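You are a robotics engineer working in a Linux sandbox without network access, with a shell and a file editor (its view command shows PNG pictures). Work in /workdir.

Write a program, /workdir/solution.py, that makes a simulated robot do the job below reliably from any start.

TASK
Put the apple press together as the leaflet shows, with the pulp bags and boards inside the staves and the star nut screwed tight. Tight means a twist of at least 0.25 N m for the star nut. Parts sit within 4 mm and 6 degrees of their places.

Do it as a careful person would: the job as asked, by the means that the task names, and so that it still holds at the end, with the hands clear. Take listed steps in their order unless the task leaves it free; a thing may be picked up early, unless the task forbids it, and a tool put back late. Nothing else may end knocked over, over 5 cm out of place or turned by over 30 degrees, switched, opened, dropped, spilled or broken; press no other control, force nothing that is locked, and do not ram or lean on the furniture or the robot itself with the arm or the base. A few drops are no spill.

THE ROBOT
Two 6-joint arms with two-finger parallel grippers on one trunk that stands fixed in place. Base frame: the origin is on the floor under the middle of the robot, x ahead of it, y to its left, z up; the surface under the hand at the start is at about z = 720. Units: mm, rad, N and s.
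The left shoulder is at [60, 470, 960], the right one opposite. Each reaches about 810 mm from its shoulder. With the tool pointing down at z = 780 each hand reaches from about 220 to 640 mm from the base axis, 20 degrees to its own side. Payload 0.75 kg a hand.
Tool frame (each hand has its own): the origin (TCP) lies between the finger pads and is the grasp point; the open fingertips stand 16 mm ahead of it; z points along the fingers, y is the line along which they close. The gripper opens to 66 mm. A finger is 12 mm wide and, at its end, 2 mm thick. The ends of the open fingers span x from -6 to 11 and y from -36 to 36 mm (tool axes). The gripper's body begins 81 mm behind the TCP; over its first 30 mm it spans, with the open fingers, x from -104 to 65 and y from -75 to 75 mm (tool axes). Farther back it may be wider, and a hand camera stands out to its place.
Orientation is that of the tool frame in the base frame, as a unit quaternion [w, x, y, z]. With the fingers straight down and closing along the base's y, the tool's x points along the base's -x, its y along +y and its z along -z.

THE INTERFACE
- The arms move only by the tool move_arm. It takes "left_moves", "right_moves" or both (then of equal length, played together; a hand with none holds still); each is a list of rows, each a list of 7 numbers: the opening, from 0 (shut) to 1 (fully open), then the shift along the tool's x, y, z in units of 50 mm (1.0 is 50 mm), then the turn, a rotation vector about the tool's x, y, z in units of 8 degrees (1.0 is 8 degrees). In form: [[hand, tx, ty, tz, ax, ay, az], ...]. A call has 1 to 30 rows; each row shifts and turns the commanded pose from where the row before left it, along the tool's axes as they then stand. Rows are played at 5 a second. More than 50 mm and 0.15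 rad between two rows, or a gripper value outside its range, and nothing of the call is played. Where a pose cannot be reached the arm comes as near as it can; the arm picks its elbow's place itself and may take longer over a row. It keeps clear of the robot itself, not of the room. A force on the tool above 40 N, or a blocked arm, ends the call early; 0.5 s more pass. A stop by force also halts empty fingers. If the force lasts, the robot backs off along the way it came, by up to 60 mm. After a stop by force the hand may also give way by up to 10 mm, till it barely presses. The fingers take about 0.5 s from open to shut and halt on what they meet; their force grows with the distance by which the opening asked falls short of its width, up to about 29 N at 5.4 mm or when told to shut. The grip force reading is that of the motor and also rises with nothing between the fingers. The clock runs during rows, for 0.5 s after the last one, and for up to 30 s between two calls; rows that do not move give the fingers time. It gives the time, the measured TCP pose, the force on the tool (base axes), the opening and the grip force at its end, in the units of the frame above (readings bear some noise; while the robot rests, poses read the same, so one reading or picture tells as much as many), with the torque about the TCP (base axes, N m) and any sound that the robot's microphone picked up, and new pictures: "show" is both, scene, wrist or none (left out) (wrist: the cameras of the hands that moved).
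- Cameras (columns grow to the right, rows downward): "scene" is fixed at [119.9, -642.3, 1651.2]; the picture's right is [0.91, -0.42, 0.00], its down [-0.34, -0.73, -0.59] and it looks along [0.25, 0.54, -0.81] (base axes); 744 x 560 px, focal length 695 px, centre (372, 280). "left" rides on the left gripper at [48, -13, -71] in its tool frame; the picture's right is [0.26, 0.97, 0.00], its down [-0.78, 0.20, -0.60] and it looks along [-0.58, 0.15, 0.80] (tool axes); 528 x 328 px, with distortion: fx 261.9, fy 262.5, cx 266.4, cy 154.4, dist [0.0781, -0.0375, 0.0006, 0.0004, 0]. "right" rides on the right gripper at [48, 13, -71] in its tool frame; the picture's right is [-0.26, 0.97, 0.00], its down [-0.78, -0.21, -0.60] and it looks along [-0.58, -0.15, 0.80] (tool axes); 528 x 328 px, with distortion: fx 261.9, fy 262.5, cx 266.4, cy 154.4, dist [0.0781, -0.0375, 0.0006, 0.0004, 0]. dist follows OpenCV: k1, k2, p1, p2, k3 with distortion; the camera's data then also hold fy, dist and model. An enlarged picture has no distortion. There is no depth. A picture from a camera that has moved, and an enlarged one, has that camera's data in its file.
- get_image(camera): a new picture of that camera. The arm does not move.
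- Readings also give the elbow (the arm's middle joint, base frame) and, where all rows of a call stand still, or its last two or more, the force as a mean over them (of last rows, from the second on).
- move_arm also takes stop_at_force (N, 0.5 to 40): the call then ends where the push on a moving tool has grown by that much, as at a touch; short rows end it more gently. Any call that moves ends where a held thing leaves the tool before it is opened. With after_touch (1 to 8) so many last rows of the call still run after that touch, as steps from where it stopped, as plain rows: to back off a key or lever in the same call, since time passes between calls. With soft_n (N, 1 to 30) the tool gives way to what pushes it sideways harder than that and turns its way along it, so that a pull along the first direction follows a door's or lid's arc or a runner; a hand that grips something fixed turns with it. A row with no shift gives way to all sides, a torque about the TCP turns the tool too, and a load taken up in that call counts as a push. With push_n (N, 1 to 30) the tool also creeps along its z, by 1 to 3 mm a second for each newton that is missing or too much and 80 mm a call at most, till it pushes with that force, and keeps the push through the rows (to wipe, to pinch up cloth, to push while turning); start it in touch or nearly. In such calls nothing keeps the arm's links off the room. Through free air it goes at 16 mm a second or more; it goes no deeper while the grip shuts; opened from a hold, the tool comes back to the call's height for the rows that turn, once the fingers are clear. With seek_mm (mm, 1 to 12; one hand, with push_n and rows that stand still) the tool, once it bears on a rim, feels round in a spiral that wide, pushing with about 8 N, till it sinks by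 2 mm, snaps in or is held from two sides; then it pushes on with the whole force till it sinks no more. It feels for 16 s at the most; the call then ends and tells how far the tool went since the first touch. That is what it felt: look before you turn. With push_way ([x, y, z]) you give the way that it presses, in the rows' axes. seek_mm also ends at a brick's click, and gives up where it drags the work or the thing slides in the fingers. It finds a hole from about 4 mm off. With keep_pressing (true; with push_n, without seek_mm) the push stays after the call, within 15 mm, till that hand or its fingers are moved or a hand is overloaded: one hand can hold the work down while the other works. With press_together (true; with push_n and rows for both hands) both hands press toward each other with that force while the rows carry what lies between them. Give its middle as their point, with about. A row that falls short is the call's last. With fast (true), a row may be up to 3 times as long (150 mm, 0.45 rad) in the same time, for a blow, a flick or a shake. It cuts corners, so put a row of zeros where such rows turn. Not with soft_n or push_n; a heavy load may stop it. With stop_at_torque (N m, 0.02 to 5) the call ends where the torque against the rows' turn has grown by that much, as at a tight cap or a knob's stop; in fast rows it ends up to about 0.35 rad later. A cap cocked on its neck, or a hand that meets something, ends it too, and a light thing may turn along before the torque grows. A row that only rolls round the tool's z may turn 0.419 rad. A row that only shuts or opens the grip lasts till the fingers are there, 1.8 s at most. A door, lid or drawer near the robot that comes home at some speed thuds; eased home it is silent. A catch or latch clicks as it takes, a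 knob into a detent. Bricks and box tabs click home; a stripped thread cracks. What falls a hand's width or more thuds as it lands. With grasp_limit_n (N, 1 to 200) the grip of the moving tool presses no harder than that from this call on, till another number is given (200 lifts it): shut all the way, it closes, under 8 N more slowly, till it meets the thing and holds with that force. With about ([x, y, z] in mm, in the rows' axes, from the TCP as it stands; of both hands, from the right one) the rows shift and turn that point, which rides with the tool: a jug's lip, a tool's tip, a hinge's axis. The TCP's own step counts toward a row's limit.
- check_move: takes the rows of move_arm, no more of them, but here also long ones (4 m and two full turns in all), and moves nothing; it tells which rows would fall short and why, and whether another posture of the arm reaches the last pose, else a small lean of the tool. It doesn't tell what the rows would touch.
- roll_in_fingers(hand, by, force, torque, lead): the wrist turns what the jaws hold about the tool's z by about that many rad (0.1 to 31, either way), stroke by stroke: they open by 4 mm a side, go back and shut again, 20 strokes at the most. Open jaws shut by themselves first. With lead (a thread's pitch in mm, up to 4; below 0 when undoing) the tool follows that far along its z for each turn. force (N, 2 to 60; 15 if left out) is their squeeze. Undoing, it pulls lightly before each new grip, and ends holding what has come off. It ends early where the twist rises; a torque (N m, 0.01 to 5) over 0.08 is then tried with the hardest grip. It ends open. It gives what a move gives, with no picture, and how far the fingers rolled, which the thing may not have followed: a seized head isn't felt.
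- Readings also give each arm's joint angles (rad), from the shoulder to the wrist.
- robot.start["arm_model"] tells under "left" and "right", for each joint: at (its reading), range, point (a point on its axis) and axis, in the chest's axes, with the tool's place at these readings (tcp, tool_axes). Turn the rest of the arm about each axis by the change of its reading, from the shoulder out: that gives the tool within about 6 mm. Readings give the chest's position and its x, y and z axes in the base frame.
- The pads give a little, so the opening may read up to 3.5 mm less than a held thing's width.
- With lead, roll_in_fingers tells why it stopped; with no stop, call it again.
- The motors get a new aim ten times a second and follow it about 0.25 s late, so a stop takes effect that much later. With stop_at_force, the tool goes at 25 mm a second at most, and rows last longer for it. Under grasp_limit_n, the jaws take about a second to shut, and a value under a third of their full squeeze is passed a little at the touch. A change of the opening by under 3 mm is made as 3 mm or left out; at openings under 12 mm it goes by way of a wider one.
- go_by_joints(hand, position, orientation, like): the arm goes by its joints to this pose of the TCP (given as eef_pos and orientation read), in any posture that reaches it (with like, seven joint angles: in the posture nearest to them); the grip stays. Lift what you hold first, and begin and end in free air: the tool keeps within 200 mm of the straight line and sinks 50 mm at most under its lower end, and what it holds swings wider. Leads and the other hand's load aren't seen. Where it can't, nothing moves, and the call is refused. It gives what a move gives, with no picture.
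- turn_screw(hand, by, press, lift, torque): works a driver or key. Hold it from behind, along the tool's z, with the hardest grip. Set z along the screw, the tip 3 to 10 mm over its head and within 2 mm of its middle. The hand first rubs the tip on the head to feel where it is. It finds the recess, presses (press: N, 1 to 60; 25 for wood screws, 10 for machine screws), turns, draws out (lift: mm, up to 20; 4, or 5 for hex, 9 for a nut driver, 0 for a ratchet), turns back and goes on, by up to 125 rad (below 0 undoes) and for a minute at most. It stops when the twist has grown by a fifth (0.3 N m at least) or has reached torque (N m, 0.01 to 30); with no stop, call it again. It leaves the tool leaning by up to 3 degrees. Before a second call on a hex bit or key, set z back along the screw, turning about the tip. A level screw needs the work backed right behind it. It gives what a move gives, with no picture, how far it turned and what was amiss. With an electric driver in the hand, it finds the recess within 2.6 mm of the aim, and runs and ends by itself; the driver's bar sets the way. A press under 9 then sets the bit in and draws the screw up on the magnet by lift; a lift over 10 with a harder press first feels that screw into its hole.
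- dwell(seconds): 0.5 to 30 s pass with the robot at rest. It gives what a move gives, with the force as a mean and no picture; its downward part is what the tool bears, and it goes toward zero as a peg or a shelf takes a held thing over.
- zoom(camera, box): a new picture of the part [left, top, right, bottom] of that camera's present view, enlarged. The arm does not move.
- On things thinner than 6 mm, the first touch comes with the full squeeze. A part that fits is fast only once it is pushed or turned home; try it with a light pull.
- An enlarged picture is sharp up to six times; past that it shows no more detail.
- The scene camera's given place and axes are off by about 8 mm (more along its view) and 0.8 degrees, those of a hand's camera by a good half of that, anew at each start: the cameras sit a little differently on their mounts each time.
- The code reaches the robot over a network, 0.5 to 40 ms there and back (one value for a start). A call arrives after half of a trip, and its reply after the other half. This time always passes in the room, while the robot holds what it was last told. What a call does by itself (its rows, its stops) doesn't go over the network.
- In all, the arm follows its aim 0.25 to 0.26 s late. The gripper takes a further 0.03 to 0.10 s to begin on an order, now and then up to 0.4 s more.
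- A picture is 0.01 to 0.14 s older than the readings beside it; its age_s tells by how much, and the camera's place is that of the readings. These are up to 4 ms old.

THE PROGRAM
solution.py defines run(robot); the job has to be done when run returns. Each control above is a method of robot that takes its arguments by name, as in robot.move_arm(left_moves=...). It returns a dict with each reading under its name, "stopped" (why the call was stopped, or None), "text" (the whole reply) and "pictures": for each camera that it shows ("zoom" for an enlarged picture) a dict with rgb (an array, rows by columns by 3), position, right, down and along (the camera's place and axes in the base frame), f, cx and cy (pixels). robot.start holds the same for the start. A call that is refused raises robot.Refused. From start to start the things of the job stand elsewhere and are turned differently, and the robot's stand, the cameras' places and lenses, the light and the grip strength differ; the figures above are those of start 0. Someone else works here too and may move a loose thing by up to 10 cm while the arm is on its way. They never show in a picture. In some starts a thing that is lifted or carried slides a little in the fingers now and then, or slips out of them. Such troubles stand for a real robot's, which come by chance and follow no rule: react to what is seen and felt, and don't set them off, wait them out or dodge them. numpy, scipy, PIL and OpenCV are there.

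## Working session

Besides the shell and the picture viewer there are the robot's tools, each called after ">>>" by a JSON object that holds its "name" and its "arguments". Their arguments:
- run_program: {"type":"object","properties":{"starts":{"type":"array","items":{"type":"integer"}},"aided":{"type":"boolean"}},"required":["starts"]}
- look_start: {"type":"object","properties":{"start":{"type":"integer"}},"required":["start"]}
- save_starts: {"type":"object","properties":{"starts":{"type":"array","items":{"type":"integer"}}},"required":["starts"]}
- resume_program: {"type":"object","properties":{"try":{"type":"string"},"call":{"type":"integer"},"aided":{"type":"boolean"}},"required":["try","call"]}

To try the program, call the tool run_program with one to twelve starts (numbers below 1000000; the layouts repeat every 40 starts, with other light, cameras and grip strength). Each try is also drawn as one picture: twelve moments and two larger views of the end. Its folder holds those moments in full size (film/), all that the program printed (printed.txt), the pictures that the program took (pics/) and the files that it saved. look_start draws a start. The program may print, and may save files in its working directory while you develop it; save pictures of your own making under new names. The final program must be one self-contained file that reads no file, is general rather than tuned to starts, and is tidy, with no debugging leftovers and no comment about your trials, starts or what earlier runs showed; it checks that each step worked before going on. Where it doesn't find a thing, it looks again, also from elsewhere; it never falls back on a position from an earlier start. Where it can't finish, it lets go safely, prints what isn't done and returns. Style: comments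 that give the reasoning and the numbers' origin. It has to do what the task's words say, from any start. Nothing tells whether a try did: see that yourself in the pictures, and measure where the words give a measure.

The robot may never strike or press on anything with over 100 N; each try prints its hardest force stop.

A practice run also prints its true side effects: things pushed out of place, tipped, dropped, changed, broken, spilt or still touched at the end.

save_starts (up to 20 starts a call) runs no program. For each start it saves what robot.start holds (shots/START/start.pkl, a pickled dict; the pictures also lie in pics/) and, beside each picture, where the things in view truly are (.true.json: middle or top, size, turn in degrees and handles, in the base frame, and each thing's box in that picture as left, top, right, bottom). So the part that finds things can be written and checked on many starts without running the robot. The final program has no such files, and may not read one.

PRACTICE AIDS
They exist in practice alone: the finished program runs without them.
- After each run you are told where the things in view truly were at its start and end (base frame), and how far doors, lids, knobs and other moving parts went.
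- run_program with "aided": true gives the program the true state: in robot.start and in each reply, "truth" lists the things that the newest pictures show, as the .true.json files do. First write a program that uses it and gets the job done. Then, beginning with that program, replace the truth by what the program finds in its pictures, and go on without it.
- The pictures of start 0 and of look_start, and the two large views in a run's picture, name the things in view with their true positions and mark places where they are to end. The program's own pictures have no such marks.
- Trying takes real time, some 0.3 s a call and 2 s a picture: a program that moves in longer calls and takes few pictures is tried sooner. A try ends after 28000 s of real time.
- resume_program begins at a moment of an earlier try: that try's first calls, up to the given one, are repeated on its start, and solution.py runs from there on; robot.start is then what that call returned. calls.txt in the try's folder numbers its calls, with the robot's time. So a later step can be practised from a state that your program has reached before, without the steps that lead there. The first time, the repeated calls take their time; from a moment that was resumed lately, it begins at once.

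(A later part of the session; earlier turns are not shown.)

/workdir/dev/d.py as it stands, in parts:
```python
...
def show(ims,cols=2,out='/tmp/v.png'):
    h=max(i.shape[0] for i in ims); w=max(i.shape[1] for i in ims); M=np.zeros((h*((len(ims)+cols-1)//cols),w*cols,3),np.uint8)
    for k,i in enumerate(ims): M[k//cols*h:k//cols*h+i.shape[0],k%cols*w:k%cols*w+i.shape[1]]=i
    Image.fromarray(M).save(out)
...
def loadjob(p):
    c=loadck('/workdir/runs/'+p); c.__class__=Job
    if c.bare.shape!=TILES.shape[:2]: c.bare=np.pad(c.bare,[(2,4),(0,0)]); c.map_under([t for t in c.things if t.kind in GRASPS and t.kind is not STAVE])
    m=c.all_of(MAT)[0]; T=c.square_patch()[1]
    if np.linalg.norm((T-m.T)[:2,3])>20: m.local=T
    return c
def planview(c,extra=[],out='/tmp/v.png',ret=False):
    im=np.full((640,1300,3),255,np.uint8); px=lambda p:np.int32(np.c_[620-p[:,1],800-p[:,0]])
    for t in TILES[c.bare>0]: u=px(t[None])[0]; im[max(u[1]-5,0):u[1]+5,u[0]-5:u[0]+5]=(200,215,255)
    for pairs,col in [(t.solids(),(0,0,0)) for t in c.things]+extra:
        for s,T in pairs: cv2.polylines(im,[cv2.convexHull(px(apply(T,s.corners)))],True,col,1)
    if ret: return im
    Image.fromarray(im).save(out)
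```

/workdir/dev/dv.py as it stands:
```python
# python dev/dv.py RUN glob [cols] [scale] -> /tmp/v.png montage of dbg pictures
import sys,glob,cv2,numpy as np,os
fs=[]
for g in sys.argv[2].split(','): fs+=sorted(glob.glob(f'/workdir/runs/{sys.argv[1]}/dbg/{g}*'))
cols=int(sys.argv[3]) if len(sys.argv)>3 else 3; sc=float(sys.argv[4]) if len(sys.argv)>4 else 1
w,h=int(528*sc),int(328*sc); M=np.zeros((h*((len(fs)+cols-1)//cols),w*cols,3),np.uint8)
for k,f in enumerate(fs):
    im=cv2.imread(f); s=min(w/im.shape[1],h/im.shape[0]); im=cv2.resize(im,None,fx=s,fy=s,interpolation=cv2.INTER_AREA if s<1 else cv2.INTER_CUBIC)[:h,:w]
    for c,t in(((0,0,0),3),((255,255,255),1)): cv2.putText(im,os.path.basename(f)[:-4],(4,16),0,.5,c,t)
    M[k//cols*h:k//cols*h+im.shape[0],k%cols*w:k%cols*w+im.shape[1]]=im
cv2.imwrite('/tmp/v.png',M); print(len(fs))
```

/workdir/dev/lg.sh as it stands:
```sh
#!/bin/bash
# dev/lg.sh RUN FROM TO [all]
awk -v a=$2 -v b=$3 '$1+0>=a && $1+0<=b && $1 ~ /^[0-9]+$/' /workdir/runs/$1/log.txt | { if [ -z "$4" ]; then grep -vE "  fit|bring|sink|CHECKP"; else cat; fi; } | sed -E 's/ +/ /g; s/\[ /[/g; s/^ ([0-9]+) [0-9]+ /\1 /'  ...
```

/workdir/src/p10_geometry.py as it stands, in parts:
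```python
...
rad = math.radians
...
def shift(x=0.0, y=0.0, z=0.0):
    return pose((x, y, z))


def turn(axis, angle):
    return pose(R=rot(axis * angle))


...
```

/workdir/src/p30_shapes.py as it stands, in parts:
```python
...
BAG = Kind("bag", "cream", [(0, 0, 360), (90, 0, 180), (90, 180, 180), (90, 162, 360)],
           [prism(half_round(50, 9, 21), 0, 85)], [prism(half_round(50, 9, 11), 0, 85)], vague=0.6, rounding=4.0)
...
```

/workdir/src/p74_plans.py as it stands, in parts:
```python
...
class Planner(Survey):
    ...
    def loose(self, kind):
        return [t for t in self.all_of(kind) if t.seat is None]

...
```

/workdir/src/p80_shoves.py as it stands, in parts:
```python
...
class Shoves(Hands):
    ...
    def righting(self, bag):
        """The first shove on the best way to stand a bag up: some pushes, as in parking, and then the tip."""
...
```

View /workdir/runs/066_start14/film.png

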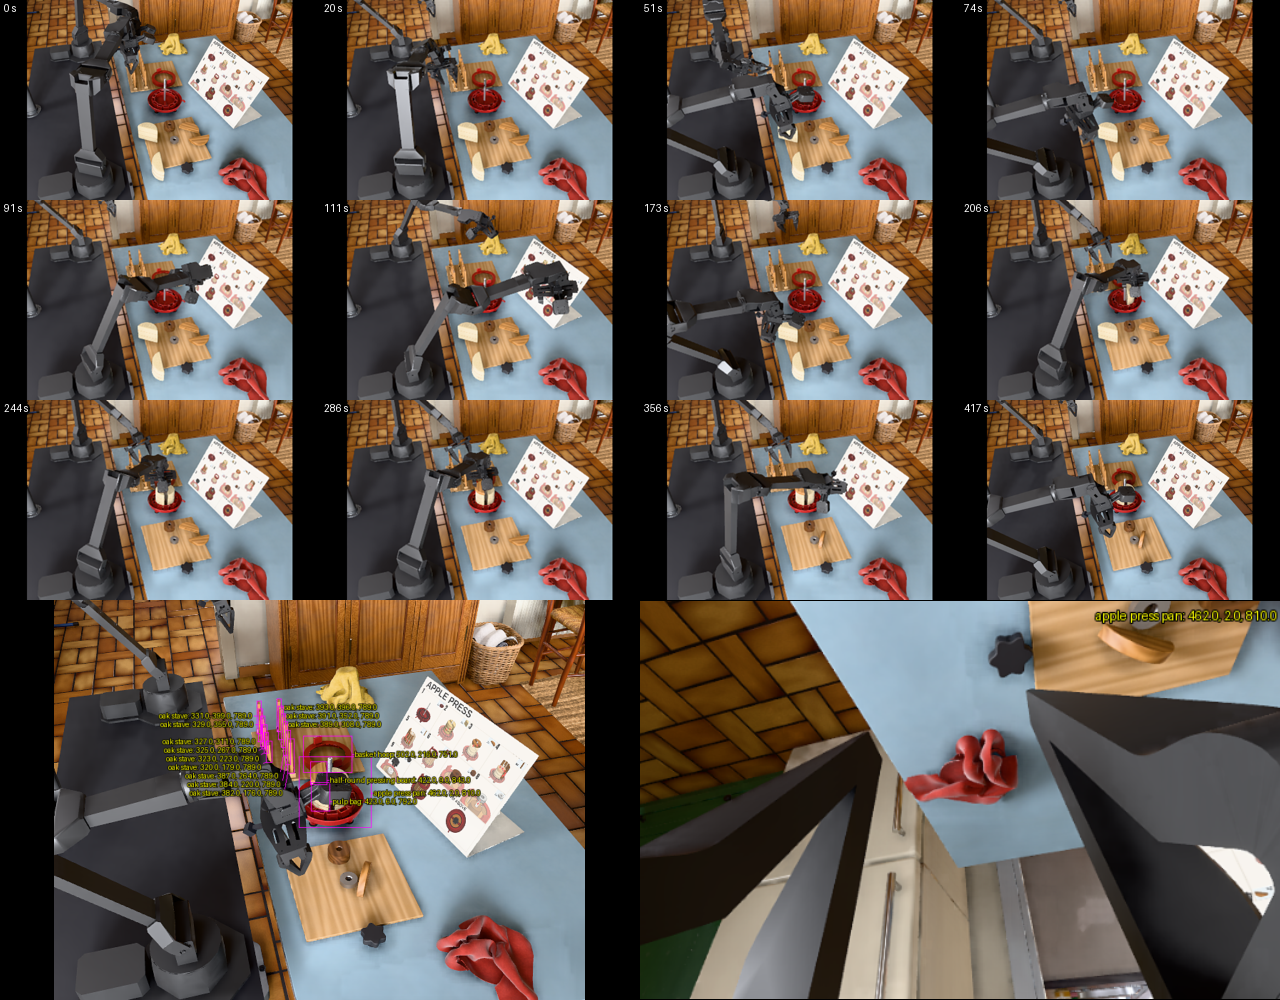

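```bash
cd /workdir && dev/lg.sh 066_start6 140 235 all | grep -E "fit [0-9]+ pan|LOST|FOUND|arrive" | cut -c1-170; ls runs/066_start6/dbg | grep -E "^0(14[3-7]|18[1-3]|209|21[0-2]).*pan"
```

```text
145 fit 95 pan sr like 0.09 score 0.44 col 0.74 n 882 surp 2.1 moved [-0.1 -0.13 0.02] [-0. 0. -0.07]
145 fit 96 pan sr like 0.12 score 0.44 col 0.77 n 913 surp 4.1 moved [1.88 -3.52 -0.03] [0. 0. -2.18]
145 fit 97 pan sr like 0.25 score 0.57 col 0.80 n 937 surp 4.6 moved [-1.41 -22.75 -0.05] [-0. 0. -1.05]
145 arrive False off [170.27 -132.75 16.88] [0.2 0.97 14.9 ] grasp off 2.4 mm 0.3 deg
147 fit 98 pan r like 0.12 score 0.47 col 0.82 n 652 surp 1.1 moved [-0.01 -0.07 0. ] [-0. -0. -0.09]
147 fit 99 pan r like 0.58 score 0.79 col 0.85 n 673 surp 7.3 moved [1.52 21.28 -0.02] [-0. 0. 0.94]
147 fit 100 pan r like 0.64 score 0.80 col 0.86 n 672 surp 1.7 moved [1.5 23.19 -0. ] [-0. -0. 0.93]
147 arrive False off [152.6 -120.17 21.77] [0.43 0.64 15.94] grasp off 0.0 mm 0.0 deg
148 fit 101 pan r like 0.64 score 0.80 col 0.87 n 696 surp 2.2 moved [-0.43 -0.13 -0.01] [-0. -0. 0.11]
156 fit 105 pan l like 0.62 score 0.79 col 0.59 n 134 surp 1.6 moved [-0.5 -0.22 -0. ] [-0. 0. 0.05]
159 arrive True off [-0.75 -0.75 22.32] [-0.01 0.27 0. ] grasp off 0.4 mm 0.6 deg
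163 fit 109 pan l like 0.61 score 0.79 col 0.66 n 246 surp 1.6 moved [-0.08 -0.28 0. ] [-0. 0. 0.05]
169 fit 113 pan l like 0.58 score 0.79 col 0.57 n 242 surp 1.4 moved [0.08 -0.07 -0. ] [-0. 0. 0.01]
183 fit 118 pan sl like 0.10 score 0.50 col 0.69 n 1370 surp 2.7 moved [-0.16 0.02 -0.01] [-0. 0. -0.01]
183 fit 119 pan sl like 0.18 score 0.54 col 0.76 n 1353 surp 5.4 moved [4.42 -3.56 -0.03] [-0. -0. -1.27]
183 fit 120 pan sl like 0.18 score 0.53 col 0.78 n 1362 surp 4.6 moved [4.48 -3.38 -0.01] [0. 0. -2.07]
183 LOST pan [521.7 63.1 822.07] 
185 fit 121 pan l like 0.64 score 0.78 col 0.77 n 958 surp 0.3 moved [-0.43 0.55 -0.83] [0.08 0.08 -0.01]
187 fit 122 pan l like 0.69 score 0.77 col 0.83 n 835 surp 0.4 moved [0.72 0.43 0.14] [-0.35 0.02 -0.02]
187 fit 123 pan ll like 0.66 score 0.77 col 0.80 n 1792 surp 1.6 moved [0.2 0.49 -0.14] [-0.17 0.06 0.01]
187 FOUND pan [522.02 63.89 821.93] lean 0.22
189 fit 124 pan s like 0.14 score 0.42 col 0.71 n 836 surp 3.6 moved [3.62 -3.16 0.26] [-0.41 0.23 0.71]
189 fit 125 pan s like 0.55 score 0.71 col 0.76 n 774 surp 8.2 moved [2. -11.88 -10.41] [-0.8 0.43 -1.58]
189 fit 126 pan s like 0.58 score 0.72 col 0.77 n 770 surp 7.9 moved [2.4 -11.96 -10.88] [-0.59 0.4 -1.58]
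189 arrive False off [-142.02 150.93 47.64] [-0.4 -0.16 121.53] grasp off 0.0 mm 0.0 deg
190 fit 127 pan s like 0.66 score 0.75 col 0.78 n 762 surp 3.5 moved [0.46 1.28 -1.39] [0.26 -0.05 0.06]
195 fit 128 pan r like 0.11 score 0.40 col 0.53 n 340 surp 3.4 moved [0.35 0.01 -0.05] [-0.03 -0.01 -0.05]
200 fit 130 pan r like 0.05 score 0.37 col 0.38 n 206 surp 2.0 moved [0.13 -0.14 0.17] [-0.01 0.02 -0.03]
201 arrive True off [-0.7 2.06 3.67] [0.45 -0.08 -0.19] grasp off 1.4 mm 1.4 deg
205 fit 134 pan r like 0.05 score 0.37 col 0.38 n 187 surp 1.6 moved [0.12 -0.23 0.17] [-0.03 -0. -0.04]
211 fit 138 pan r like 0.04 score 0.36 col 0.58 n 466 surp 1.7 moved [0.14 0.58 -0.52] [0.01 -0.01 -0. ]
226 fit 144 pan sr like 0.16 score 0.56 col 0.74 n 1367 surp 1.8 moved [0.14 0.52 -0.49] [0.06 -0.04 0. ]
226 fit 145 pan sr like 0.15 score 0.57 col 0.74 n 1367 surp 2.2 moved [0.17 0.6 -0.6 ] [0.05 -0.09 0.01]
226 fit 146 pan sr like 0.15 score 0.56 col 0.74 n 1366 surp 2.1 moved [0.17 0.66 -0.6 ] [0.08 -0.08 0.01]
226 LOST pan [525.4 54.69 809.67] 
229 LOST pan [525.4 54.69 809.67] 
231 fit 147 pan l like 0.66 score 0.79 col 0.77 n 65 surp 2.3 moved [-4.77 1.42 1.41] [-1.16 -1.73 0.59]
233 fit 148 pan l like 0.41 score 0.69 col 0.86 n 166 surp 3.5 moved [-2.24 10.63 10.43] [1.64 -0.64 0.78]
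233 fit 149 pan ll like 0.02 score 0.27 col 0.18 n 1099 surp 2.6 moved [-5.55 10.99 3.16] [3.46 2.02 -0.42]
233 FOUND pan [523.42 59.5 812.63] lean 3.75
235 fit 150 pan sr like 0.25 score 0.64 col 0.75 n 1901 surp 5.3 moved [5.87 -7.84 -5.56] [-3.17 -2.27 0.57]
235 fit 151 pan sr like 0.27 score 0.64 col 0.74 n 1907 surp 5.0 moved [6.23 -8.37 -5.19] [-3.15 -2.22 0.44]
235 fit 152 pan sr like 0.26 score 0.64 col 0.74 n 1910 surp 4.7 moved [6.34 -8.31 -5.42] [-3.15 -2.24 0.48]
235 arrive False off [-1.32 36.4 255.44] [-50.63 -43.97 -77.29] grasp off 0.0 mm 0.0 deg
0145_095_pan_r.jpg
0145_095_pan_s.jpg
0145_096_pan_r.jpg
0145_096_pan_s.jpg
0145_097_pan_r.jpg
0145_097_pan_s.jpg
0147_098_pan_r.jpg
0147_099_pan_r.jpg
0147_100_pan_r.jpg
0183_118_pan_l.jpg
0183_118_pan_s.jpg
0183_119_pan_l.jpg
0183_119_pan_s.jpg
0183_120_pan_l.jpg
0183_120_pan_s.jpg
0211_138_pan_r.jpg
```

```bash
cd /workdir && cat src/p45_pictures.py src/p65_search.py
```

```text
# ---------------------------------------------------------------- pictures

BINS = 8        # directions of edges that are told apart
# Each material's range of log(red / green), log(blue / green) and log(brightness), in sun and shade, once the
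# camera's colour cast is taken off so that the table's first two come to TABLE_TINT.
COLOURS = {"red": ((0.8, 9), (-9, 9), (0, 9)),
           "oak": ((0.28, 0.68), (-2.2, -0.42), (0, 9)),
           "beech": ((0.19, 0.5), (-1.2, -0.26), (3.6, 9)),
           "walnut": ((0.28, 0.7), (-0.9, -0.18), (0, 4.55)),
           "cream": ((0.03, 0.18), (-0.75, -0.12), (3.8, 9)),
           "grey": ((-0.05, 0.12), (-0.2, 0.05), (3.3, 9)),
           "black": ((-0.12, 0.2), (-0.25, 0.18), (0, 4.45)),
           "white": ((-0.06, 0.12), (-0.16, 0.06), (4.8, 9)),
           "blue": ((-0.4, -0.03), (-0.12, 0.3), (3.7, 9))}
TABLE_TINT = np.array([-0.13, 0.07])
GRAIN = np.float32(1 / 160)     # what is worked out for every pixel is kept in one byte, in steps of this


def packed(values):
    return cv2.convertScaleAbs(values.reshape(len(values), -1), alpha=1 / float(GRAIN)).reshape(values.shape)


class Picture:
    """An enlarged (and so undistorted) picture.  While `frozen` is None its camera has not moved since."""

    def __init__(self, camera, data, robot_solids):
        self.camera, self.rgb = camera, data["rgb"]
        self.given_f = data["f"]
        self.centre = np.array([data["cx"], data["cy"]], float) - 0.5     # pixel centres are whole numbers here
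        self.size = np.array(self.rgb.shape[1::-1])
        self.robot_solids = robot_solids
        self.frozen = None
        self.maps = {}
        # The square root evens out the grain and the contrast between light and shade.
        self.image = cv2.GaussianBlur(np.sqrt(self.rgb.astype(np.float32) + 6), (0, 0), 0.8)
        if camera.cast is None:
            tints = self.tints(np.zeros(2))
            table = self.fitting(tints, "blue") > 0.9
            if table.mean() > 0.08:
                camera.cast = np.median(tints[:2, table], 1) - TABLE_TINT

    @property
    def T(self):
        return self.camera.T if self.frozen is None else self.frozen

    @property
    def f(self):
        return self.given_f * (1 + self.camera.scale)

    def freeze(self):
        self.frozen = self.T
        return self

    def pixels(self, points):
        """Where points (in the camera's axes) show."""
        return points[..., :2] / np.maximum(points[..., 2:], 1.0) * self.f + self.centre

    def shows(self, points, border=3):
        uv = self.pixels(points)
        return (points[..., 2] > 20) & ((uv > border) & (uv < self.size - 1 - border)).all(-1)

    def edges_at(self, uv, bins, blur):
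        """How clearly (0 to about 1) an edge across each of these directions runs within `blur` px of each place."""
        if 0 not in self.maps:
            self.maps[0] = packed(oriented_edges(self.image))
        if blur not in self.maps:
            self.maps[blur] = np.array([packed(cv2.GaussianBlur(m * GRAIN, (0, 0), blur) * (blur * 1.6))
                                        for m in self.maps[0]])
        return self.maps[blur][(bins, *self.whole(uv))] * GRAIN

    def tints(self, cast):
        r, g, b = np.moveaxis(2 * np.log(self.image), 2, 0)
        return np.array([r - g - cast[0], b - g - cast[1], (r + g + b) / 3], np.float32)

    @staticmethod
    def fitting(tints, colour):
        fits = 1
        for value, (low, high), soft in zip(tints, COLOURS[colour], (0.05, 0.08, 0.3)):
            fits = fits * np.clip(np.minimum(value - low, high - value) / soft + 0.7, 0, 1)
        return fits

    def colour_at(self, uv, colour, over=1):
        """How well (0 to 1) these places, each taken over a square of so many px, fit a material."""
        if colour not in self.maps:
            cast = (0, 0) if self.camera.cast is None else self.camera.cast
            self.maps[colour] = packed(self.fitting(self.tints(cast), colour))
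        return (self.maps[colour] if over == 1 else cv2.blur(self.maps[colour], (over, over)))[self.whole(uv)] * GRAIN

    def colour_of(self, points, colour):
        """The same for points in the base axes."""
        return self.colour_at(self.pixels(apply(inv(self.T), points)), colour)

    def whole(self, uv):
        """Row and column of the pixels nearest to these places."""
        return tuple(np.clip(uv[..., i] + 0.5, 0, self.size[i] - 1).astype(np.int32) for i in (1, 0))

    def edges_across(self, uv, normals, reach):
        """The four strongest edges within `reach` px along each normal: how far along, and how clear."""
        steps = np.arange(-reach - 1, reach + 1.01, 0.5)
        profile = 0
        for aside in (-1.5, 0, 1.5):
            at = ((uv + aside * normals[:, ::-1] * [-1, 1])[:, None] + steps[:, None] * normals[:, None])
            profile = profile + cv2.remap(self.image, at.astype(np.float32), None, cv2.INTER_LINEAR,
                                          borderMode=cv2.BORDER_REPLICATE)
        slope = np.linalg.norm(profile[:, 4:] - profile[:, :-4], axis=2) / 3
        before, at, after = slope[:, :-2], slope[:, 1:-1], slope[:, 2:]
        peaks = at * ((at > before) & (at >= after))
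        places = steps[3:-3] + 0.25 * (after - before) / np.maximum(2 * at - after - before, 1e-6) * (peaks > 0)
        best = np.argsort(-peaks, 1)[:, :4]
        strength = np.take_along_axis(peaks, best, 1) ** 2
        return np.take_along_axis(places, best, 1), strength / (strength + 0.5)


def oriented_edges(image):
    """Thinned edges of a picture, sorted by the direction of their normal."""
    gx, gy = (cv2.Sobel(image, cv2.CV_32F, *d) / 4 for d in ((1, 0), (0, 1)))
    xx, yy, xy = (cv2.GaussianBlur(p.sum(2), (0, 0), 0.7) for p in (gx * gx, gy * gy, gx * gy))
    energy = cv2.magnitude(xx - yy, 2 * xy)
    double = cv2.phase(xx - yy, 2 * xy)
    ridge = np.clip(2.2 * (energy / (cv2.GaussianBlur(energy, (0, 0), 2.0) + 1e-4) - 1), 0, 1)
    clarity = ridge * energy / (energy + 0.25)
    return np.array([clarity * np.maximum(np.cos(double - 2 * math.pi * k / BINS), 0) ** 3 for k in range(BINS)],
                    np.float32)


def direction_bins(normals):
    return np.round(np.arctan2(normals[..., 1], normals[..., 0]) * BINS / math.pi).astype(int) % BINS


class Outline:
    """The edges of a mesh at pose T that a picture should show, and how they move with the mesh."""

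    def __init__(self, picture, mesh, T, others):
        view = inv(picture.T)
        C = view @ T
        index, self.outer = mesh.edges_from(inv(C)[:3, 3])
        points = apply(C, mesh.points[index])
        seen = picture.shows(points)
        seen[seen] = ~hidden(points[seen], [(mesh, C)] + [(body, view @ at) for body, at in others])
        index, self.outer = index[seen], self.outer[seen]
        points = apply(C, mesh.rounded(index, self.outer, inv(C)[:3, 3]))
        self.uv = picture.pixels(points)
        self.within = picture.pixels(points - 2.5 * mesh.outward[index] @ C[:3, :3].T)
        along = (picture.pixels(points + 0.1 * mesh.tangents[index] @ C[:3, :3].T) - self.uv) * 10
        length = np.linalg.norm(along, axis=1) + 1e-9
        self.normals = along[:, ::-1] * [-1, 1] / length[:, None]
        # Points closer than 4 px tell the same.
        self.weights = np.minimum(1, length * mesh.lengths[index] / 4) * np.where(self.outer, 1.0, mesh.relief)
        slope = np.concatenate([np.broadcast_to(np.eye(2), (len(index), 2, 2)),
                                -(points[:, :2] / points[:, 2:])[..., None]], 2)
        slope = slope * (picture.f / points[:, 2])[:, None, None] @ C[:3, :3]
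        # Pixels for each of: the mesh's shift and turn in its own axes, and the focal length's error.
        self.motion = np.concatenate([slope, np.cross(mesh.points[index][:, None], slope),
                                      (self.uv - picture.centre)[..., None]], 2)
        self.across = np.einsum("ni,nij->nj", self.normals, self.motion)


FROZEN_DOUBT = spread(1.0, 0.2)     # of a camera that has moved on since


class Fit:
    """A thing's pose fitted to the edges in some pictures.  Nothing is believed until accept()."""

    def __init__(self, thing, pictures, others, seed=0):
        self.thing, self.pictures, self.others = thing, pictures, others
        self.mesh, self.start, belief = thing.kind.mesh, thing.T, thing.belief
        back = adjoint(inv(self.start))
        n = 7 * len(pictures)
        # Seven quantities for each picture: the thing's error as seen from that camera, and the lens's.
        vague = np.r_[spread(thing.kind.vague, thing.kind.vague / 2), 1e-4]
        self.A, self.noise = np.zeros((n, len(belief.P))), np.diag(np.tile(vague ** 2, len(pictures)))
        for k, picture in enumerate(pictures):
            rows = slice(7 * k, 7 * k + 6)
            self.A[rows] = back @ thing.twist()
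            if picture.frozen is None:
                self.A[rows] -= back @ picture.camera.twist()
                self.A[7 * k + 6, picture.camera.block.stop - 1] = 1
            else:
                B = adjoint(inv(self.start) @ picture.T)
                self.noise[rows, rows] += B @ np.diag(FROZEN_DOUBT ** 2) @ B.T
        self.prior = self.A @ belief.P @ self.A.T + self.noise
        self.root = np.linalg.cholesky(self.prior + 1e-12 * np.eye(n))
        self.random = np.random.default_rng(seed)
        self.score = self.amount = self.colour = self.surprise = 0.0
        self.delta, self.H, self.b = np.zeros(n), np.zeros((n, n)), np.zeros(n)
        self.search()

    def outlines(self, delta):
        """Each picture's outline of the thing, were its errors these."""
        out = []
        for picture, d in zip(self.pictures, delta.reshape(-1, 7)):
            outline = Outline(picture, self.mesh, moved(self.start, d), self.others + picture.robot_solids)
            outline.uv = outline.uv + outline.motion[..., 6] * d[6]
            out.append(outline)
        return out

    def search(self):
        """Try many poses that the belief allows on blurred edges, then refine the few best."""
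        outlines = self.outlines(self.delta)
        if sum(o.weights.sum() for o in outlines) < 8:
            return
        swing = max(np.sqrt(np.square(o.across @ self.root[7 * k:7 * k + 7]).sum(1).mean())
                    for k, o in enumerate(outlines) if len(o.uv))
        starts = [np.zeros(len(self.delta))]
        if swing > 1.5:
            starts = self.likely_poses(outlines, swing)
        best = max((self.refine(self.root @ z) for z in starts), key=lambda r: r[0])
        _, self.delta, self.H, self.b, self.score, self.colour, self.amount = best
        self.surprise = np.linalg.norm(np.linalg.solve(self.root, self.delta))

    def likely_poses(self, outlines, swing):
        blur = 2 if swing < 7 else 4 if swing < 20 else 7
        slopes = np.concatenate([o.across @ self.root[7 * k:7 * k + 7] for k, o in enumerate(outlines)])
        strength, axes = np.linalg.eigh(slopes.T @ slopes / len(slopes))
        strength, axes = np.sqrt(strength[strength > 0.1]), axes[:, strength > 0.1]     # px for one deviation

        def merit(w, blur):
            total = 0
            for k, (picture, o) in enumerate(zip(self.pictures, outlines)):
                some = slice(None, None, len(o.uv) // 160 + 1)
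                motion = (o.motion[some] @ self.root[7 * k:7 * k + 7] @ axes).astype(np.float32)
                shifts = np.swapaxes(motion @ w.T.astype(np.float32), 1, 2)
                uv, within = (a[some, None].astype(np.float32) + shifts for a in (o.uv, o.within))
                found = (picture.edges_at(uv, direction_bins(o.normals[some])[:, None], blur)
                         + 0.3 * picture.colour_at(within, self.thing.kind.colour))
                total = total + o.weights[some] @ found * some.step
            return total / sum(o.weights.sum() for o in outlines) - 0.004 * np.square(w).sum(1)

        def distinct(w, value, count, px):
            kept = []
            for i in np.argsort(-value)[:300]:
                if len(kept) < count and all(np.linalg.norm((w[i] - k) * strength) > px for k in kept):
                    kept.append(w[i])
            return np.array(kept)

        w = self.random.normal(size=(3000, len(strength))) * np.linspace(0, 2.5, 3000)[:, None] ** 0.5
        w = distinct(w, merit(w, blur), 8, 1.5 * blur)
        for step, blur in ((1.0 * blur, blur), (0.6 * blur, blur), (0.6 * blur, min(blur, 4)), (1.5, 2), (0.8, 2)):
            tries = w[:, None] + self.random.normal(size=(len(w), 60, w.shape[1])) * np.minimum(
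                step / strength / 1.5, 0.7) * np.linspace(0, 1.5, 60)[:, None]
            value = merit(tries.reshape(-1, w.shape[1]), blur).reshape(len(w), 60)
            w, value = tries[np.arange(len(w)), value.argmax(1)], value.max(1)
        good = value > value.max() - 0.1
        return list(distinct(w[good], value[good], 3, 2.5) @ axes.T)

    def refine(self, delta):
        """Pull the outline onto the nearest edges, with a narrowing sense of what is near."""
        n = len(delta)
        for widths in ((3.0, 2.4, 2.0, 1.6), (1.6, 1.2, 1.0, 0.9, 0.9)):
            outlines, base = self.outlines(delta), delta
            found = [p.edges_across(o.uv, o.normals, math.ceil(2.5 * widths[0])) if len(o.uv) else None
                     for p, o in zip(self.pictures, outlines)]
            for width in widths:
                H, b, matched = np.zeros((n, n)), np.zeros(n), 0.0
                for k, (o, edges) in enumerate(zip(outlines, found)):
                    if edges is not None:
                        rows = slice(7 * k, 7 * k + 7)
                        miss = edges[0] - (o.across @ (delta - base)[rows])[:, None]
                        chance = edges[1] * np.exp(-0.5 * (miss / (1.3 * width)) ** 2)
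                        total = chance.sum(1) + 1e-9
                        weight = o.weights * total / (total + 0.15)
                        matched += weight.sum()
                        # Neighbouring points err alike, so each counts as a fifth.
                        weighted = o.across.T * (0.2 * weight / width ** 2)
                        H[rows, rows] = weighted @ o.across
                        b[rows] = weighted @ ((chance * miss).sum(1) / total + o.across @ delta[rows])
                delta = self.prior @ np.linalg.solve(np.eye(n) + H @ self.prior, b)
        amount = sum(o.weights.sum() for o in outlines)
        score = matched / max(amount, 8)
        colour = sum(o.weights @ p.colour_at(o.within, self.thing.kind.colour)
                     for p, o in zip(self.pictures, outlines)) / max(amount, 8)
        unlikely = np.square(np.linalg.solve(self.root, delta)).sum()
        return score + 0.4 * colour - 0.003 * unlikely, delta, H, b, score, colour, amount

    @cached_property
    def likeness(self):
        """How surely (0 to 1) this is the thing: it has its colour, and clear edges in every direction.

        Wood grain or a board's rim can stand in for the edges of one direction, so the weaker ones count.
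        """
        support, amounts = [0.0], [6.0]
        for p, o in zip(self.pictures, self.outlines(self.delta)):
            bins = direction_bins(o.normals)
            clear = np.minimum(p.edges_at(o.uv, bins, 1) / 0.6, 1)
            for k in range(BINS):
                amounts.append(o.weights[bins == k].sum() + 1e-9)
                support.append(o.weights[bins == k] @ clear[bins == k] / amounts[-1])
        order = np.argsort(support)
        share = np.diff(np.minimum(np.cumsum(np.array(amounts)[order]) / sum(amounts), 0.55), prepend=0) / 0.55
        return share @ np.array(support)[order] * min(1.0, 0.4 + 1.5 * self.colour) - 0.001 * self.surprise ** 2

    @property
    def T(self):
        """The pose that accept() would lead to."""
        P = self.thing.belief.P
        gain = P[self.thing.block] @ self.A.T @ np.linalg.inv(np.eye(len(self.b)) + self.H @ self.prior)
        return moved(self.start, gain @ self.b)

    def accept(self):
        self.thing.belief.learn(self.A, self.noise, self.H, self.b)


# --------------------------------------------------------------- searching

def unhidden(picture, points, bodies=()):
    """Which points (base axes) a picture shows, not behind the robot or these bodies."""
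    view = inv(picture.T)
    seen = apply(view, points)
    shown = picture.shows(seen)
    shown[shown] = ~hidden(seen[shown], [(b, view @ T) for b, T in picture.robot_solids + list(bodies)])
    return shown


def sketch(picture, mesh, T):
    """A few points of a mesh's edges as a picture would show them, relative to the mesh's middle."""
    C = inv(picture.T) @ T
    index, outer = mesh.edges_from(inv(C)[:3, 3])
    points, outward = apply(C, mesh.points[index]), mesh.outward[index] @ C[:3, :3].T
    uv = picture.pixels(points)
    along = picture.pixels(points + 0.1 * mesh.tangents[index] @ C[:3, :3].T) - uv
    weights = np.cumsum(np.linalg.norm(along, axis=1) * mesh.lengths[index] * np.where(outer, 1.0, 0.5))
    count = int(30 + mesh.radius / 2)
    some = np.searchsorted(weights, (np.arange(count) + 0.5) / count * weights[-1])
    middle = picture.pixels(apply(C, mesh.middle))
    return (uv[some] - middle, direction_bins(along[some, ::-1] * [-1, 1]),
            picture.pixels(points[some] - 3 * outward[some]) - middle,
            picture.pixels((points + 5 * outward)[some[outer[some]]]) - middle)


def search(kind, pictures, region, level, count, rests=None):
    """The likeliest poses of a thing that lies at about this level in (x from, to, y from, to), best first.

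    Wherever the pictures show its colour, its edges are laid over them in every way that it can lie.
    """
    mesh, found = kind.mesh, []
    step = max(4.0, mesh.radius / 25)
    grid = np.stack(np.meshgrid(np.arange(*region[:2], step), np.arange(*region[2:], step)), -1).reshape(-1, 2)
    for rest, period in rests or kind.rests:
        places = np.c_[grid, np.full(len(grid), level + apply(rest, mesh.middle)[2])]
        shown = np.array([unhidden(p, places) for p in pictures])
        pixels = np.array([p.pixels(apply(inv(p.T), places)) for p in pictures], np.float32)
        px_per_mm = [p.f / np.linalg.norm(places[s] - p.T[:3, 3], axis=1).mean() if s.any() else 1
                     for p, s in zip(pictures, shown)]
        coloured = np.array([p.colour_at(uv, kind.colour, int(1.6 * mesh.radius * k) + 1)
                             for p, uv, k in zip(pictures, pixels, px_per_mm)]) > 0.16
        worth = np.flatnonzero((coloured & shown).sum(0) > 0.65 * shown.sum(0))
        turns = math.ceil(period * mesh.radius / (1.9 * step))
        ways = [turn(Z, period * k / turns) @ rest for k in range(turns)]
        # Within a tile the thing looks the same but for a shift.
        tiles = np.unique(grid[worth] // (20 * step), axis=0, return_inverse=True)[1].ravel()
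        for tile in np.unique(tiles):
            here = worth[tiles == tile]
            merit, views = np.zeros((turns, len(here))), np.full(len(here), 0.6)
            centre = shift(*grid[here].mean(0), level)
            for v in np.argsort(-shown[:, here].mean(1) * np.minimum(px_per_mm, 1.2))[:5]:
                if shown[v, here].any():
                    p, at, seen = pictures[v], pixels[v, here][:, None], shown[v, here]
                    blur = min((2, 4, 7), key=lambda b: abs(b - 0.75 * step * px_per_mm[v]))
                    views += seen
                    for k, way in enumerate(ways):
                        uv, bins, within, without = sketch(p, mesh, centre @ way)
                        merit[k] += seen * (p.edges_at(at + uv, bins, blur).mean(1)
                                            + 0.4 * p.colour_at(at + within, kind.colour).mean(1)
                                            - 0.15 * p.colour_at(at + without, kind.colour).mean(1))
            merit /= views
            for i in np.argsort(-merit.max(0))[:6]:
                found.append((merit[:, i].max(), shift(*grid[here[i]], level) @ ways[merit[:, i].argmax()], id(rest)))
    kept = []
    for merit, T, rest in sorted(found, key=lambda f: -f[0]):
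        if len(kept) < count and all(r != rest or apart(T @ shift(*mesh.middle), K @ shift(*mesh.middle))[0]
                                     > 0.3 * mesh.radius for K, r in kept):
            kept.append((T, rest))
    return [T for T, _ in kept]
```

```bash
cd /workdir && dev/lg.sh 066_start6 0 140 all | grep -E "fit [0-9]+ pan [a-z]*s" | cut -c1-170; python dev/dv.py 066_start6 '01[48][53]_*pan*' 4 0.55
```

```text
117 fit 81 pan s like 0.04 score 0.31 col 0.47 n 88 surp 2.5 moved [-0.14 -0.75 -0.06] [-0. 0. -0.05]
122 fit 85 pan s like 0.03 score 0.31 col 0.41 n 114 surp 2.0 moved [0.35 -0.51 -0.03] [-0. -0. -0.04]
135 fit 92 pan s like 0.10 score 0.38 col 0.74 n 984 surp 2.5 moved [0.05 0.03 0.01] [-0. -0. -0.09]
13
```

View /tmp/v.png

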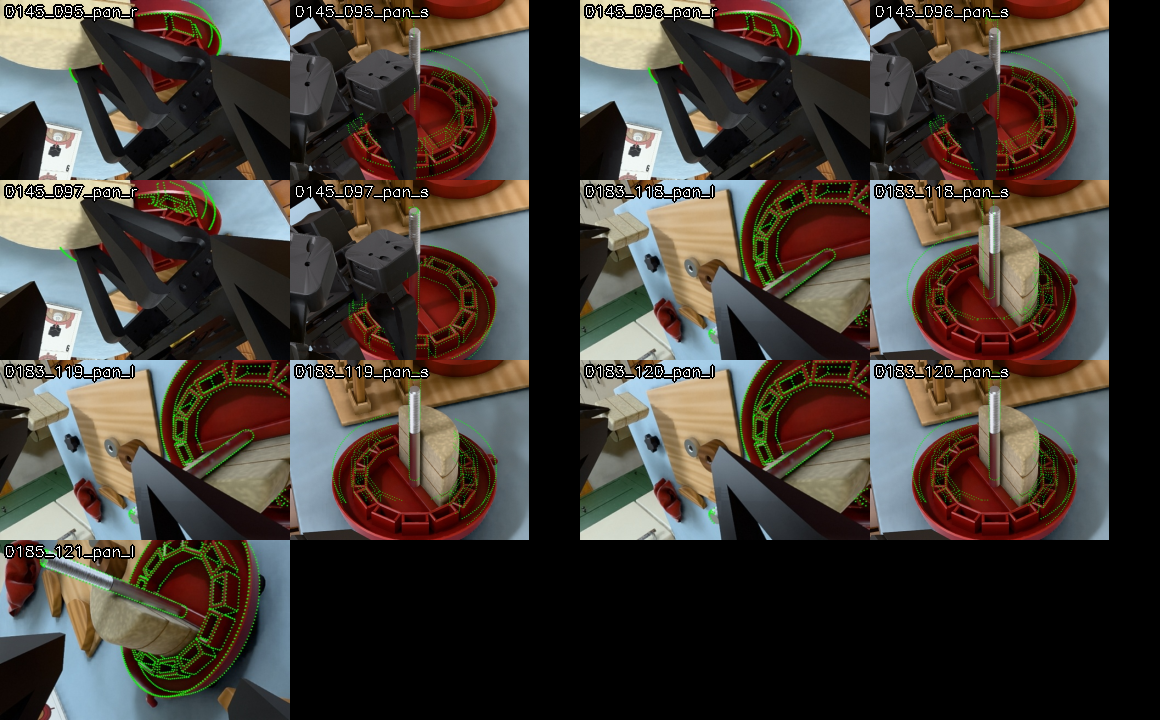

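```bash
cd /workdir && dev/lg.sh 066_start6 100 140 all | grep -E "fit " | cut -c1-170; for s in 0 1 3 5 7 12 14 15 18; do echo == $s; dev/lg.sh 066_start$s 0 2000 all | grep -E "fit [0-9]+ [a-z]+ s" | head -3| cut -c1-150; done
```

```text
100 fit 72 board r like 0.73 score 0.83 col 0.99 n 107 surp 0.5 moved [-0.86 1.09 0.62] [0.95 0.05 0.99]
100 fit 73 board rr like 0.73 score 0.82 col 1.00 n 206 surp 1.0 moved [-0.55 1.16 1.56] [0.75 -0.11 0.78]
100 fit 74 board rr like 0.65 score 0.80 col 0.99 n 206 surp 1.7 moved [-0.8 0.18 0.13] [-0.06 -0.35 -0.09]
105 fit 75 bag sr like 0.47 score 0.70 col 0.87 n 201 surp 2.1 moved [-0.31 0.24 0.08] [0.05 0.3 0.14]
105 fit 76 bag sr like 0.48 score 0.71 col 0.86 n 219 surp 1.8 moved [-1.15 1.22 0.05] [0.4 0.7 0.01]
111 fit 77 pan l like 0.62 score 0.79 col 0.79 n 659 surp 2.6 moved [0. 0.03 -0.01] [-0. 0. 0.]
115 fit 78 bag slr like 0.49 score 0.68 col 0.89 n 365 surp 2.6 moved [1.13 -0.24 -1.37] [0.27 -0.25 -0.57]
115 fit 79 bag slr like 0.50 score 0.68 col 0.88 n 365 surp 2.6 moved [0.82 -0.37 -1.38] [0.2 0.12 -0.56]
115 fit 80 bag slr like 0.49 score 0.68 col 0.89 n 365 surp 2.5 moved [1.36 -0.21 -1.93] [0.46 -0.37 -0.59]
117 fit 81 pan s like 0.04 score 0.31 col 0.47 n 88 surp 2.5 moved [-0.14 -0.75 -0.06] [-0. 0. -0.05]
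120 fit 82 bag slr like 0.49 score 0.70 col 0.89 n 366 surp 2.8 moved [-0.29 -0.11 0.1 ] [0.12 0.3 0.06]
120 fit 83 bag slr like 0.49 score 0.70 col 0.89 n 365 surp 2.6 moved [-0.44 -0.23 0.24] [0.12 0.46 0.08]
120 fit 84 bag slr like 0.49 score 0.70 col 0.89 n 366 surp 2.6 moved [-0.48 -0.19 0.24] [0.19 0.44 0.1 ]
122 fit 85 pan s like 0.03 score 0.31 col 0.41 n 114 surp 2.0 moved [0.35 -0.51 -0.03] [-0. -0. -0.04]
125 fit 86 bag slr like 0.47 score 0.69 col 0.90 n 366 surp 2.4 moved [-0.44 0.25 -0.25] [0.23 0.39 -0.1 ]
125 fit 87 bag slr like 0.46 score 0.69 col 0.90 n 365 surp 2.2 moved [-0.77 0.14 -0.08] [0.09 0.71 -0.14]
125 fit 88 bag slr like 0.47 score 0.69 col 0.90 n 365 surp 2.1 moved [-0.76 0.17 -0.11] [0.12 0.73 -0.14]
130 fit 89 bag slr like 0.48 score 0.67 col 0.88 n 406 surp 2.5 moved [-0.12 -0.16 -0.06] [0.18 0.13 -0.02]
130 fit 90 bag slr like 0.47 score 0.68 col 0.88 n 406 surp 2.4 moved [-0.06 -0.63 -0.13] [0.17 -0.01 -0.07]
130 fit 91 bag slr like 0.47 score 0.68 col 0.89 n 406 surp 2.5 moved [-0.06 -0.69 -0.14] [0.23 0.03 -0.03]
135 fit 92 pan s like 0.10 score 0.38 col 0.74 n 984 surp 2.5 moved [0.05 0.03 0.01] [-0. -0. -0.09]
138 fit 93 bag slr like 0.41 score 0.63 col 0.82 n 324 surp 4.3 moved [0.4 0.17 -0.57] [0.15 -0.76 0.43]
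138 fit 94 bag slr like 0.39 score 0.63 col 0.82 n 324 surp 3.5 moved [0.23 0.57 -0.88] [0.37 -0.93 0.38]
== 0
105 fit 75 pan s like 0.70 score 0.77 col 0.83 n 1359 surp 1.2 moved [-0.19 0.06 -0. ] [0. -0. 0.02]
107 fit 76 bag sr like 0.69 score 0.80 col 0.94 n 135 surp 2.6 moved [0.08 -0.24 0.26] [-0.02 -0.13 -0.06]
114 fit 77 pan sl like 0.64 score 0.78 col 0.83 n 2540 surp 2.1 moved [-0.25 0.22 -0.01] [-0. 0. 0.05]
== 1
102 fit 76 pan s like 0.64 score 0.76 col 0.76 n 1320 surp 1.2 moved [-0.06 0.81 -0. ] [-0. -0. 0.04]
106 fit 78 bag slr like 0.59 score 0.79 col 0.58 n 264 surp 2.2 moved [0.16 -0.25 0.33] [-0.33 0.06 0.25]
114 fit 79 pan sr like 0.65 score 0.77 col 0.79 n 2205 surp 1.6 moved [0. -0.09 0. ] [-0. -0. -0.03]
== 3
212 fit 122 bag sr like 0.61 score 0.75 col 0.56 n 198 surp 2.8 moved [-1.62 -1.77 -0.01] [-0.4 0.11 -0.38]
246 fit 135 bag sr like 0.46 score 0.69 col 0.56 n 186 surp 2.0 moved [-1.24 -1.73 -0.07] [0.01 0.1 0.17]
246 fit 136 bag sr like 0.45 score 0.69 col 0.56 n 186 surp 1.0 moved [-1.71 -2.79 0.02] [-0.12 0.06 0.28]
== 5
94 fit 71 pan s like 0.62 score 0.77 col 0.75 n 1277 surp 2.2 moved [-0.06 -0.07 -0.01] [-0. -0. 0.13]
97 fit 73 bag sr like 0.48 score 0.73 col 0.74 n 141 surp 2.2 moved [0.14 -0.05 -0.27] [-0.53 -0.38 0.09]
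97 fit 74 bag sr like 0.48 score 0.73 col 0.74 n 141 surp 1.8 moved [0.11 0.44 -0.36] [-0.81 -0.5 0.14]
== 7
116 fit 78 pan sr like 0.61 score 0.78 col 0.86 n 1629 surp 2.6 moved [-0.19 0.3 -0.01] [0. 0. -0.01]
146 fit 87 bag sr like 0.53 score 0.75 col 0.86 n 281 surp 2.6 moved [0.25 0.19 0.26] [0.34 -0.48 -0.2 ]
188 fit 104 bag sr like 0.70 score 0.77 col 0.93 n 188 surp 1.5 moved [-0.93 -0.04 0.21] [0.01 -0.02 -0.27]
== 12
99 fit 72 bag sr like 0.71 score 0.81 col 0.98 n 118 surp 1.2 moved [-0.16 -0. 0.12] [-0.19 0.07 0.35]
126 fit 80 pan s like 0.60 score 0.78 col 0.79 n 637 surp 3.6 moved [-0.14 -0.1 0.02] [-0. 0. -0.]
128 fit 81 bag sr like 0.69 score 0.78 col 0.96 n 187 surp 1.9 moved [0.12 0.6 0.37] [0.22 -0.08 0.33]
== 14
102 fit 73 pan s like 0.77 score 0.81 col 0.78 n 654 surp 1.7 moved [-0.83 -1.8 -0.01] [0. -0. -0.21]
104 fit 74 bag sr like 0.61 score 0.75 col 0.56 n 209 surp 1.7 moved [-1.09 0.75 0.66] [0.85 0.08 0.74]
111 fit 75 pan sl like 0.64 score 0.79 col 0.76 n 1921 surp 1.9 moved [0.08 0.22 0.01] [0. 0. -0.03]
== 15
100 fit 75 pan s like 0.64 score 0.78 col 0.91 n 1418 surp 1.5 moved [-0.39 1.4 -0. ] [-0. -0. 0.12]
102 fit 76 bag sr like 0.43 score 0.74 col 0.49 n 219 surp 1.8 moved [0.38 0.08 -0.42] [-0.01 -0.61 0.53]
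102 fit 77 bag sr like 0.42 score 0.77 col 0.53 n 182 surp 2.1 moved [1.01 0.95 -0.92] [0.36 -1.36 0.79]
== 18
99 fit 71 pan s like 0.66 score 0.78 col 0.83 n 1299 surp 1.6 moved [-0.27 0.59 0. ] [0. -0. 0.05]
101 fit 72 bag sr like 0.62 score 0.79 col 0.80 n 248 surp 1.9 moved [0.17 0.18 -0.4 ] [0.12 -0.36 0.05]
108 fit 73 pan sl like 0.63 score 0.76 col 0.84 n 2512 surp 2.1 moved [0.35 -0.35 -0.01] [0.01 -0.01 -0.06]
```

```bash
cd /workdir && ls runs/066_start3/*.pkl runs/066_start18/*.pkl runs/066_start14/*.pkl; cat > /tmp/a.py <<'E'
exec(open('/workdir/dev/d.py').read())
c=loadjob('066_start3/ck_206.pkl')
bag=c.loose(BAG)[0]
import re
bag.local=shift(299.65,37.83,720)@turn(Z,rad(96))@BAG.rests[1][0]
print(bag.T)
t=time.time(); s=c.righting(bag); print(s,time.time()-t)
a=planview(c,ret=True)
c=loadjob('066_start18/ck_480.pkl')
b=planview(c,ret=True)
show([a,b],1)
E
python /tmp/a.py; cat dev/why.py; python dev/dv.py 066_start3 '030[57]*' 4 0.6; cp /tmp/v.png /tmp/w.png; python /tmp/a.py >/dev/null
```

```text
runs/066_start14/ck_132.pkl
runs/066_start14/ck_165.pkl
runs/066_start14/ck_200.pkl
runs/066_start14/ck_98.pkl
runs/066_start18/ck_135.pkl
runs/066_start18/ck_168.pkl
runs/066_start18/ck_233.pkl
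runs/066_start18/ck_285.pkl
runs/066_start18/ck_383.pkl
runs/066_start18/ck_411.pkl
runs/066_start18/ck_446.pkl
runs/066_start18/ck_480.pkl
runs/066_start18/ck_95.pkl
runs/066_start3/ck_158.pkl
runs/066_start3/ck_206.pkl
[[ -0.1   -0.     0.99 257.38]
 [  0.99  -0.     0.1   33.39]
 [  0.     1.     0.   711.  ]
 [  0.     0.     0.     1.  ]]
None 0.15555906295776367
# python dev/why.py RUN/ck_N.pkl KIND
exec(open('/workdir/dev/d.py').read())
c=loadck('/workdir/runs/'+sys.argv[1]); kind=globals()[sys.argv[2]]; g=GRASPS[kind]
print('pan',c.pan.T[:2,3],'%.0f'%math.degrees(heading(c.pan.T)))
for th in c.loose(kind):
    s=c.source(th); print('thing',centre(th),'yaw %.0f lean %.0f'%(math.degrees(heading(th.T)),lean(th.T)),[(a.name,'%.2f'%s.least(a,s.grasps).min(),'%.2f'%Transfer([a],[(s,Held(th,s.grasps))]).cost) for a in c.arms])
for seat in c.open_seats([s for st in STEPS for s in st if s.kind is kind]):
    B=c.berths(seat,th); print('seat',round(math.degrees(heading(c.pan.T@seat.local))),len(B),[(a.name,'%.2f'%min([np.inf]+[b.least(a,g).min() for b in B]),'%.2f'%Transfer([a],[(Held(th,b.grasps),b) for b in B]).cost) for a in c.arms])
    for a in c.arms:
        ok=[(min(b.cost(a,g,k)[0] for b in B)+g.costs[k],k) for k in range(len(g.poses))] if B else []
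        for v,k in sorted(ok)[:6]:
            if v<np.inf: print('   ',a.name,k,'%.2f'%v,'z',g.poses[k][:3,2],'y',g.poses[k][:3,1],'at',apply(g.poses[k],PAD))
4
```

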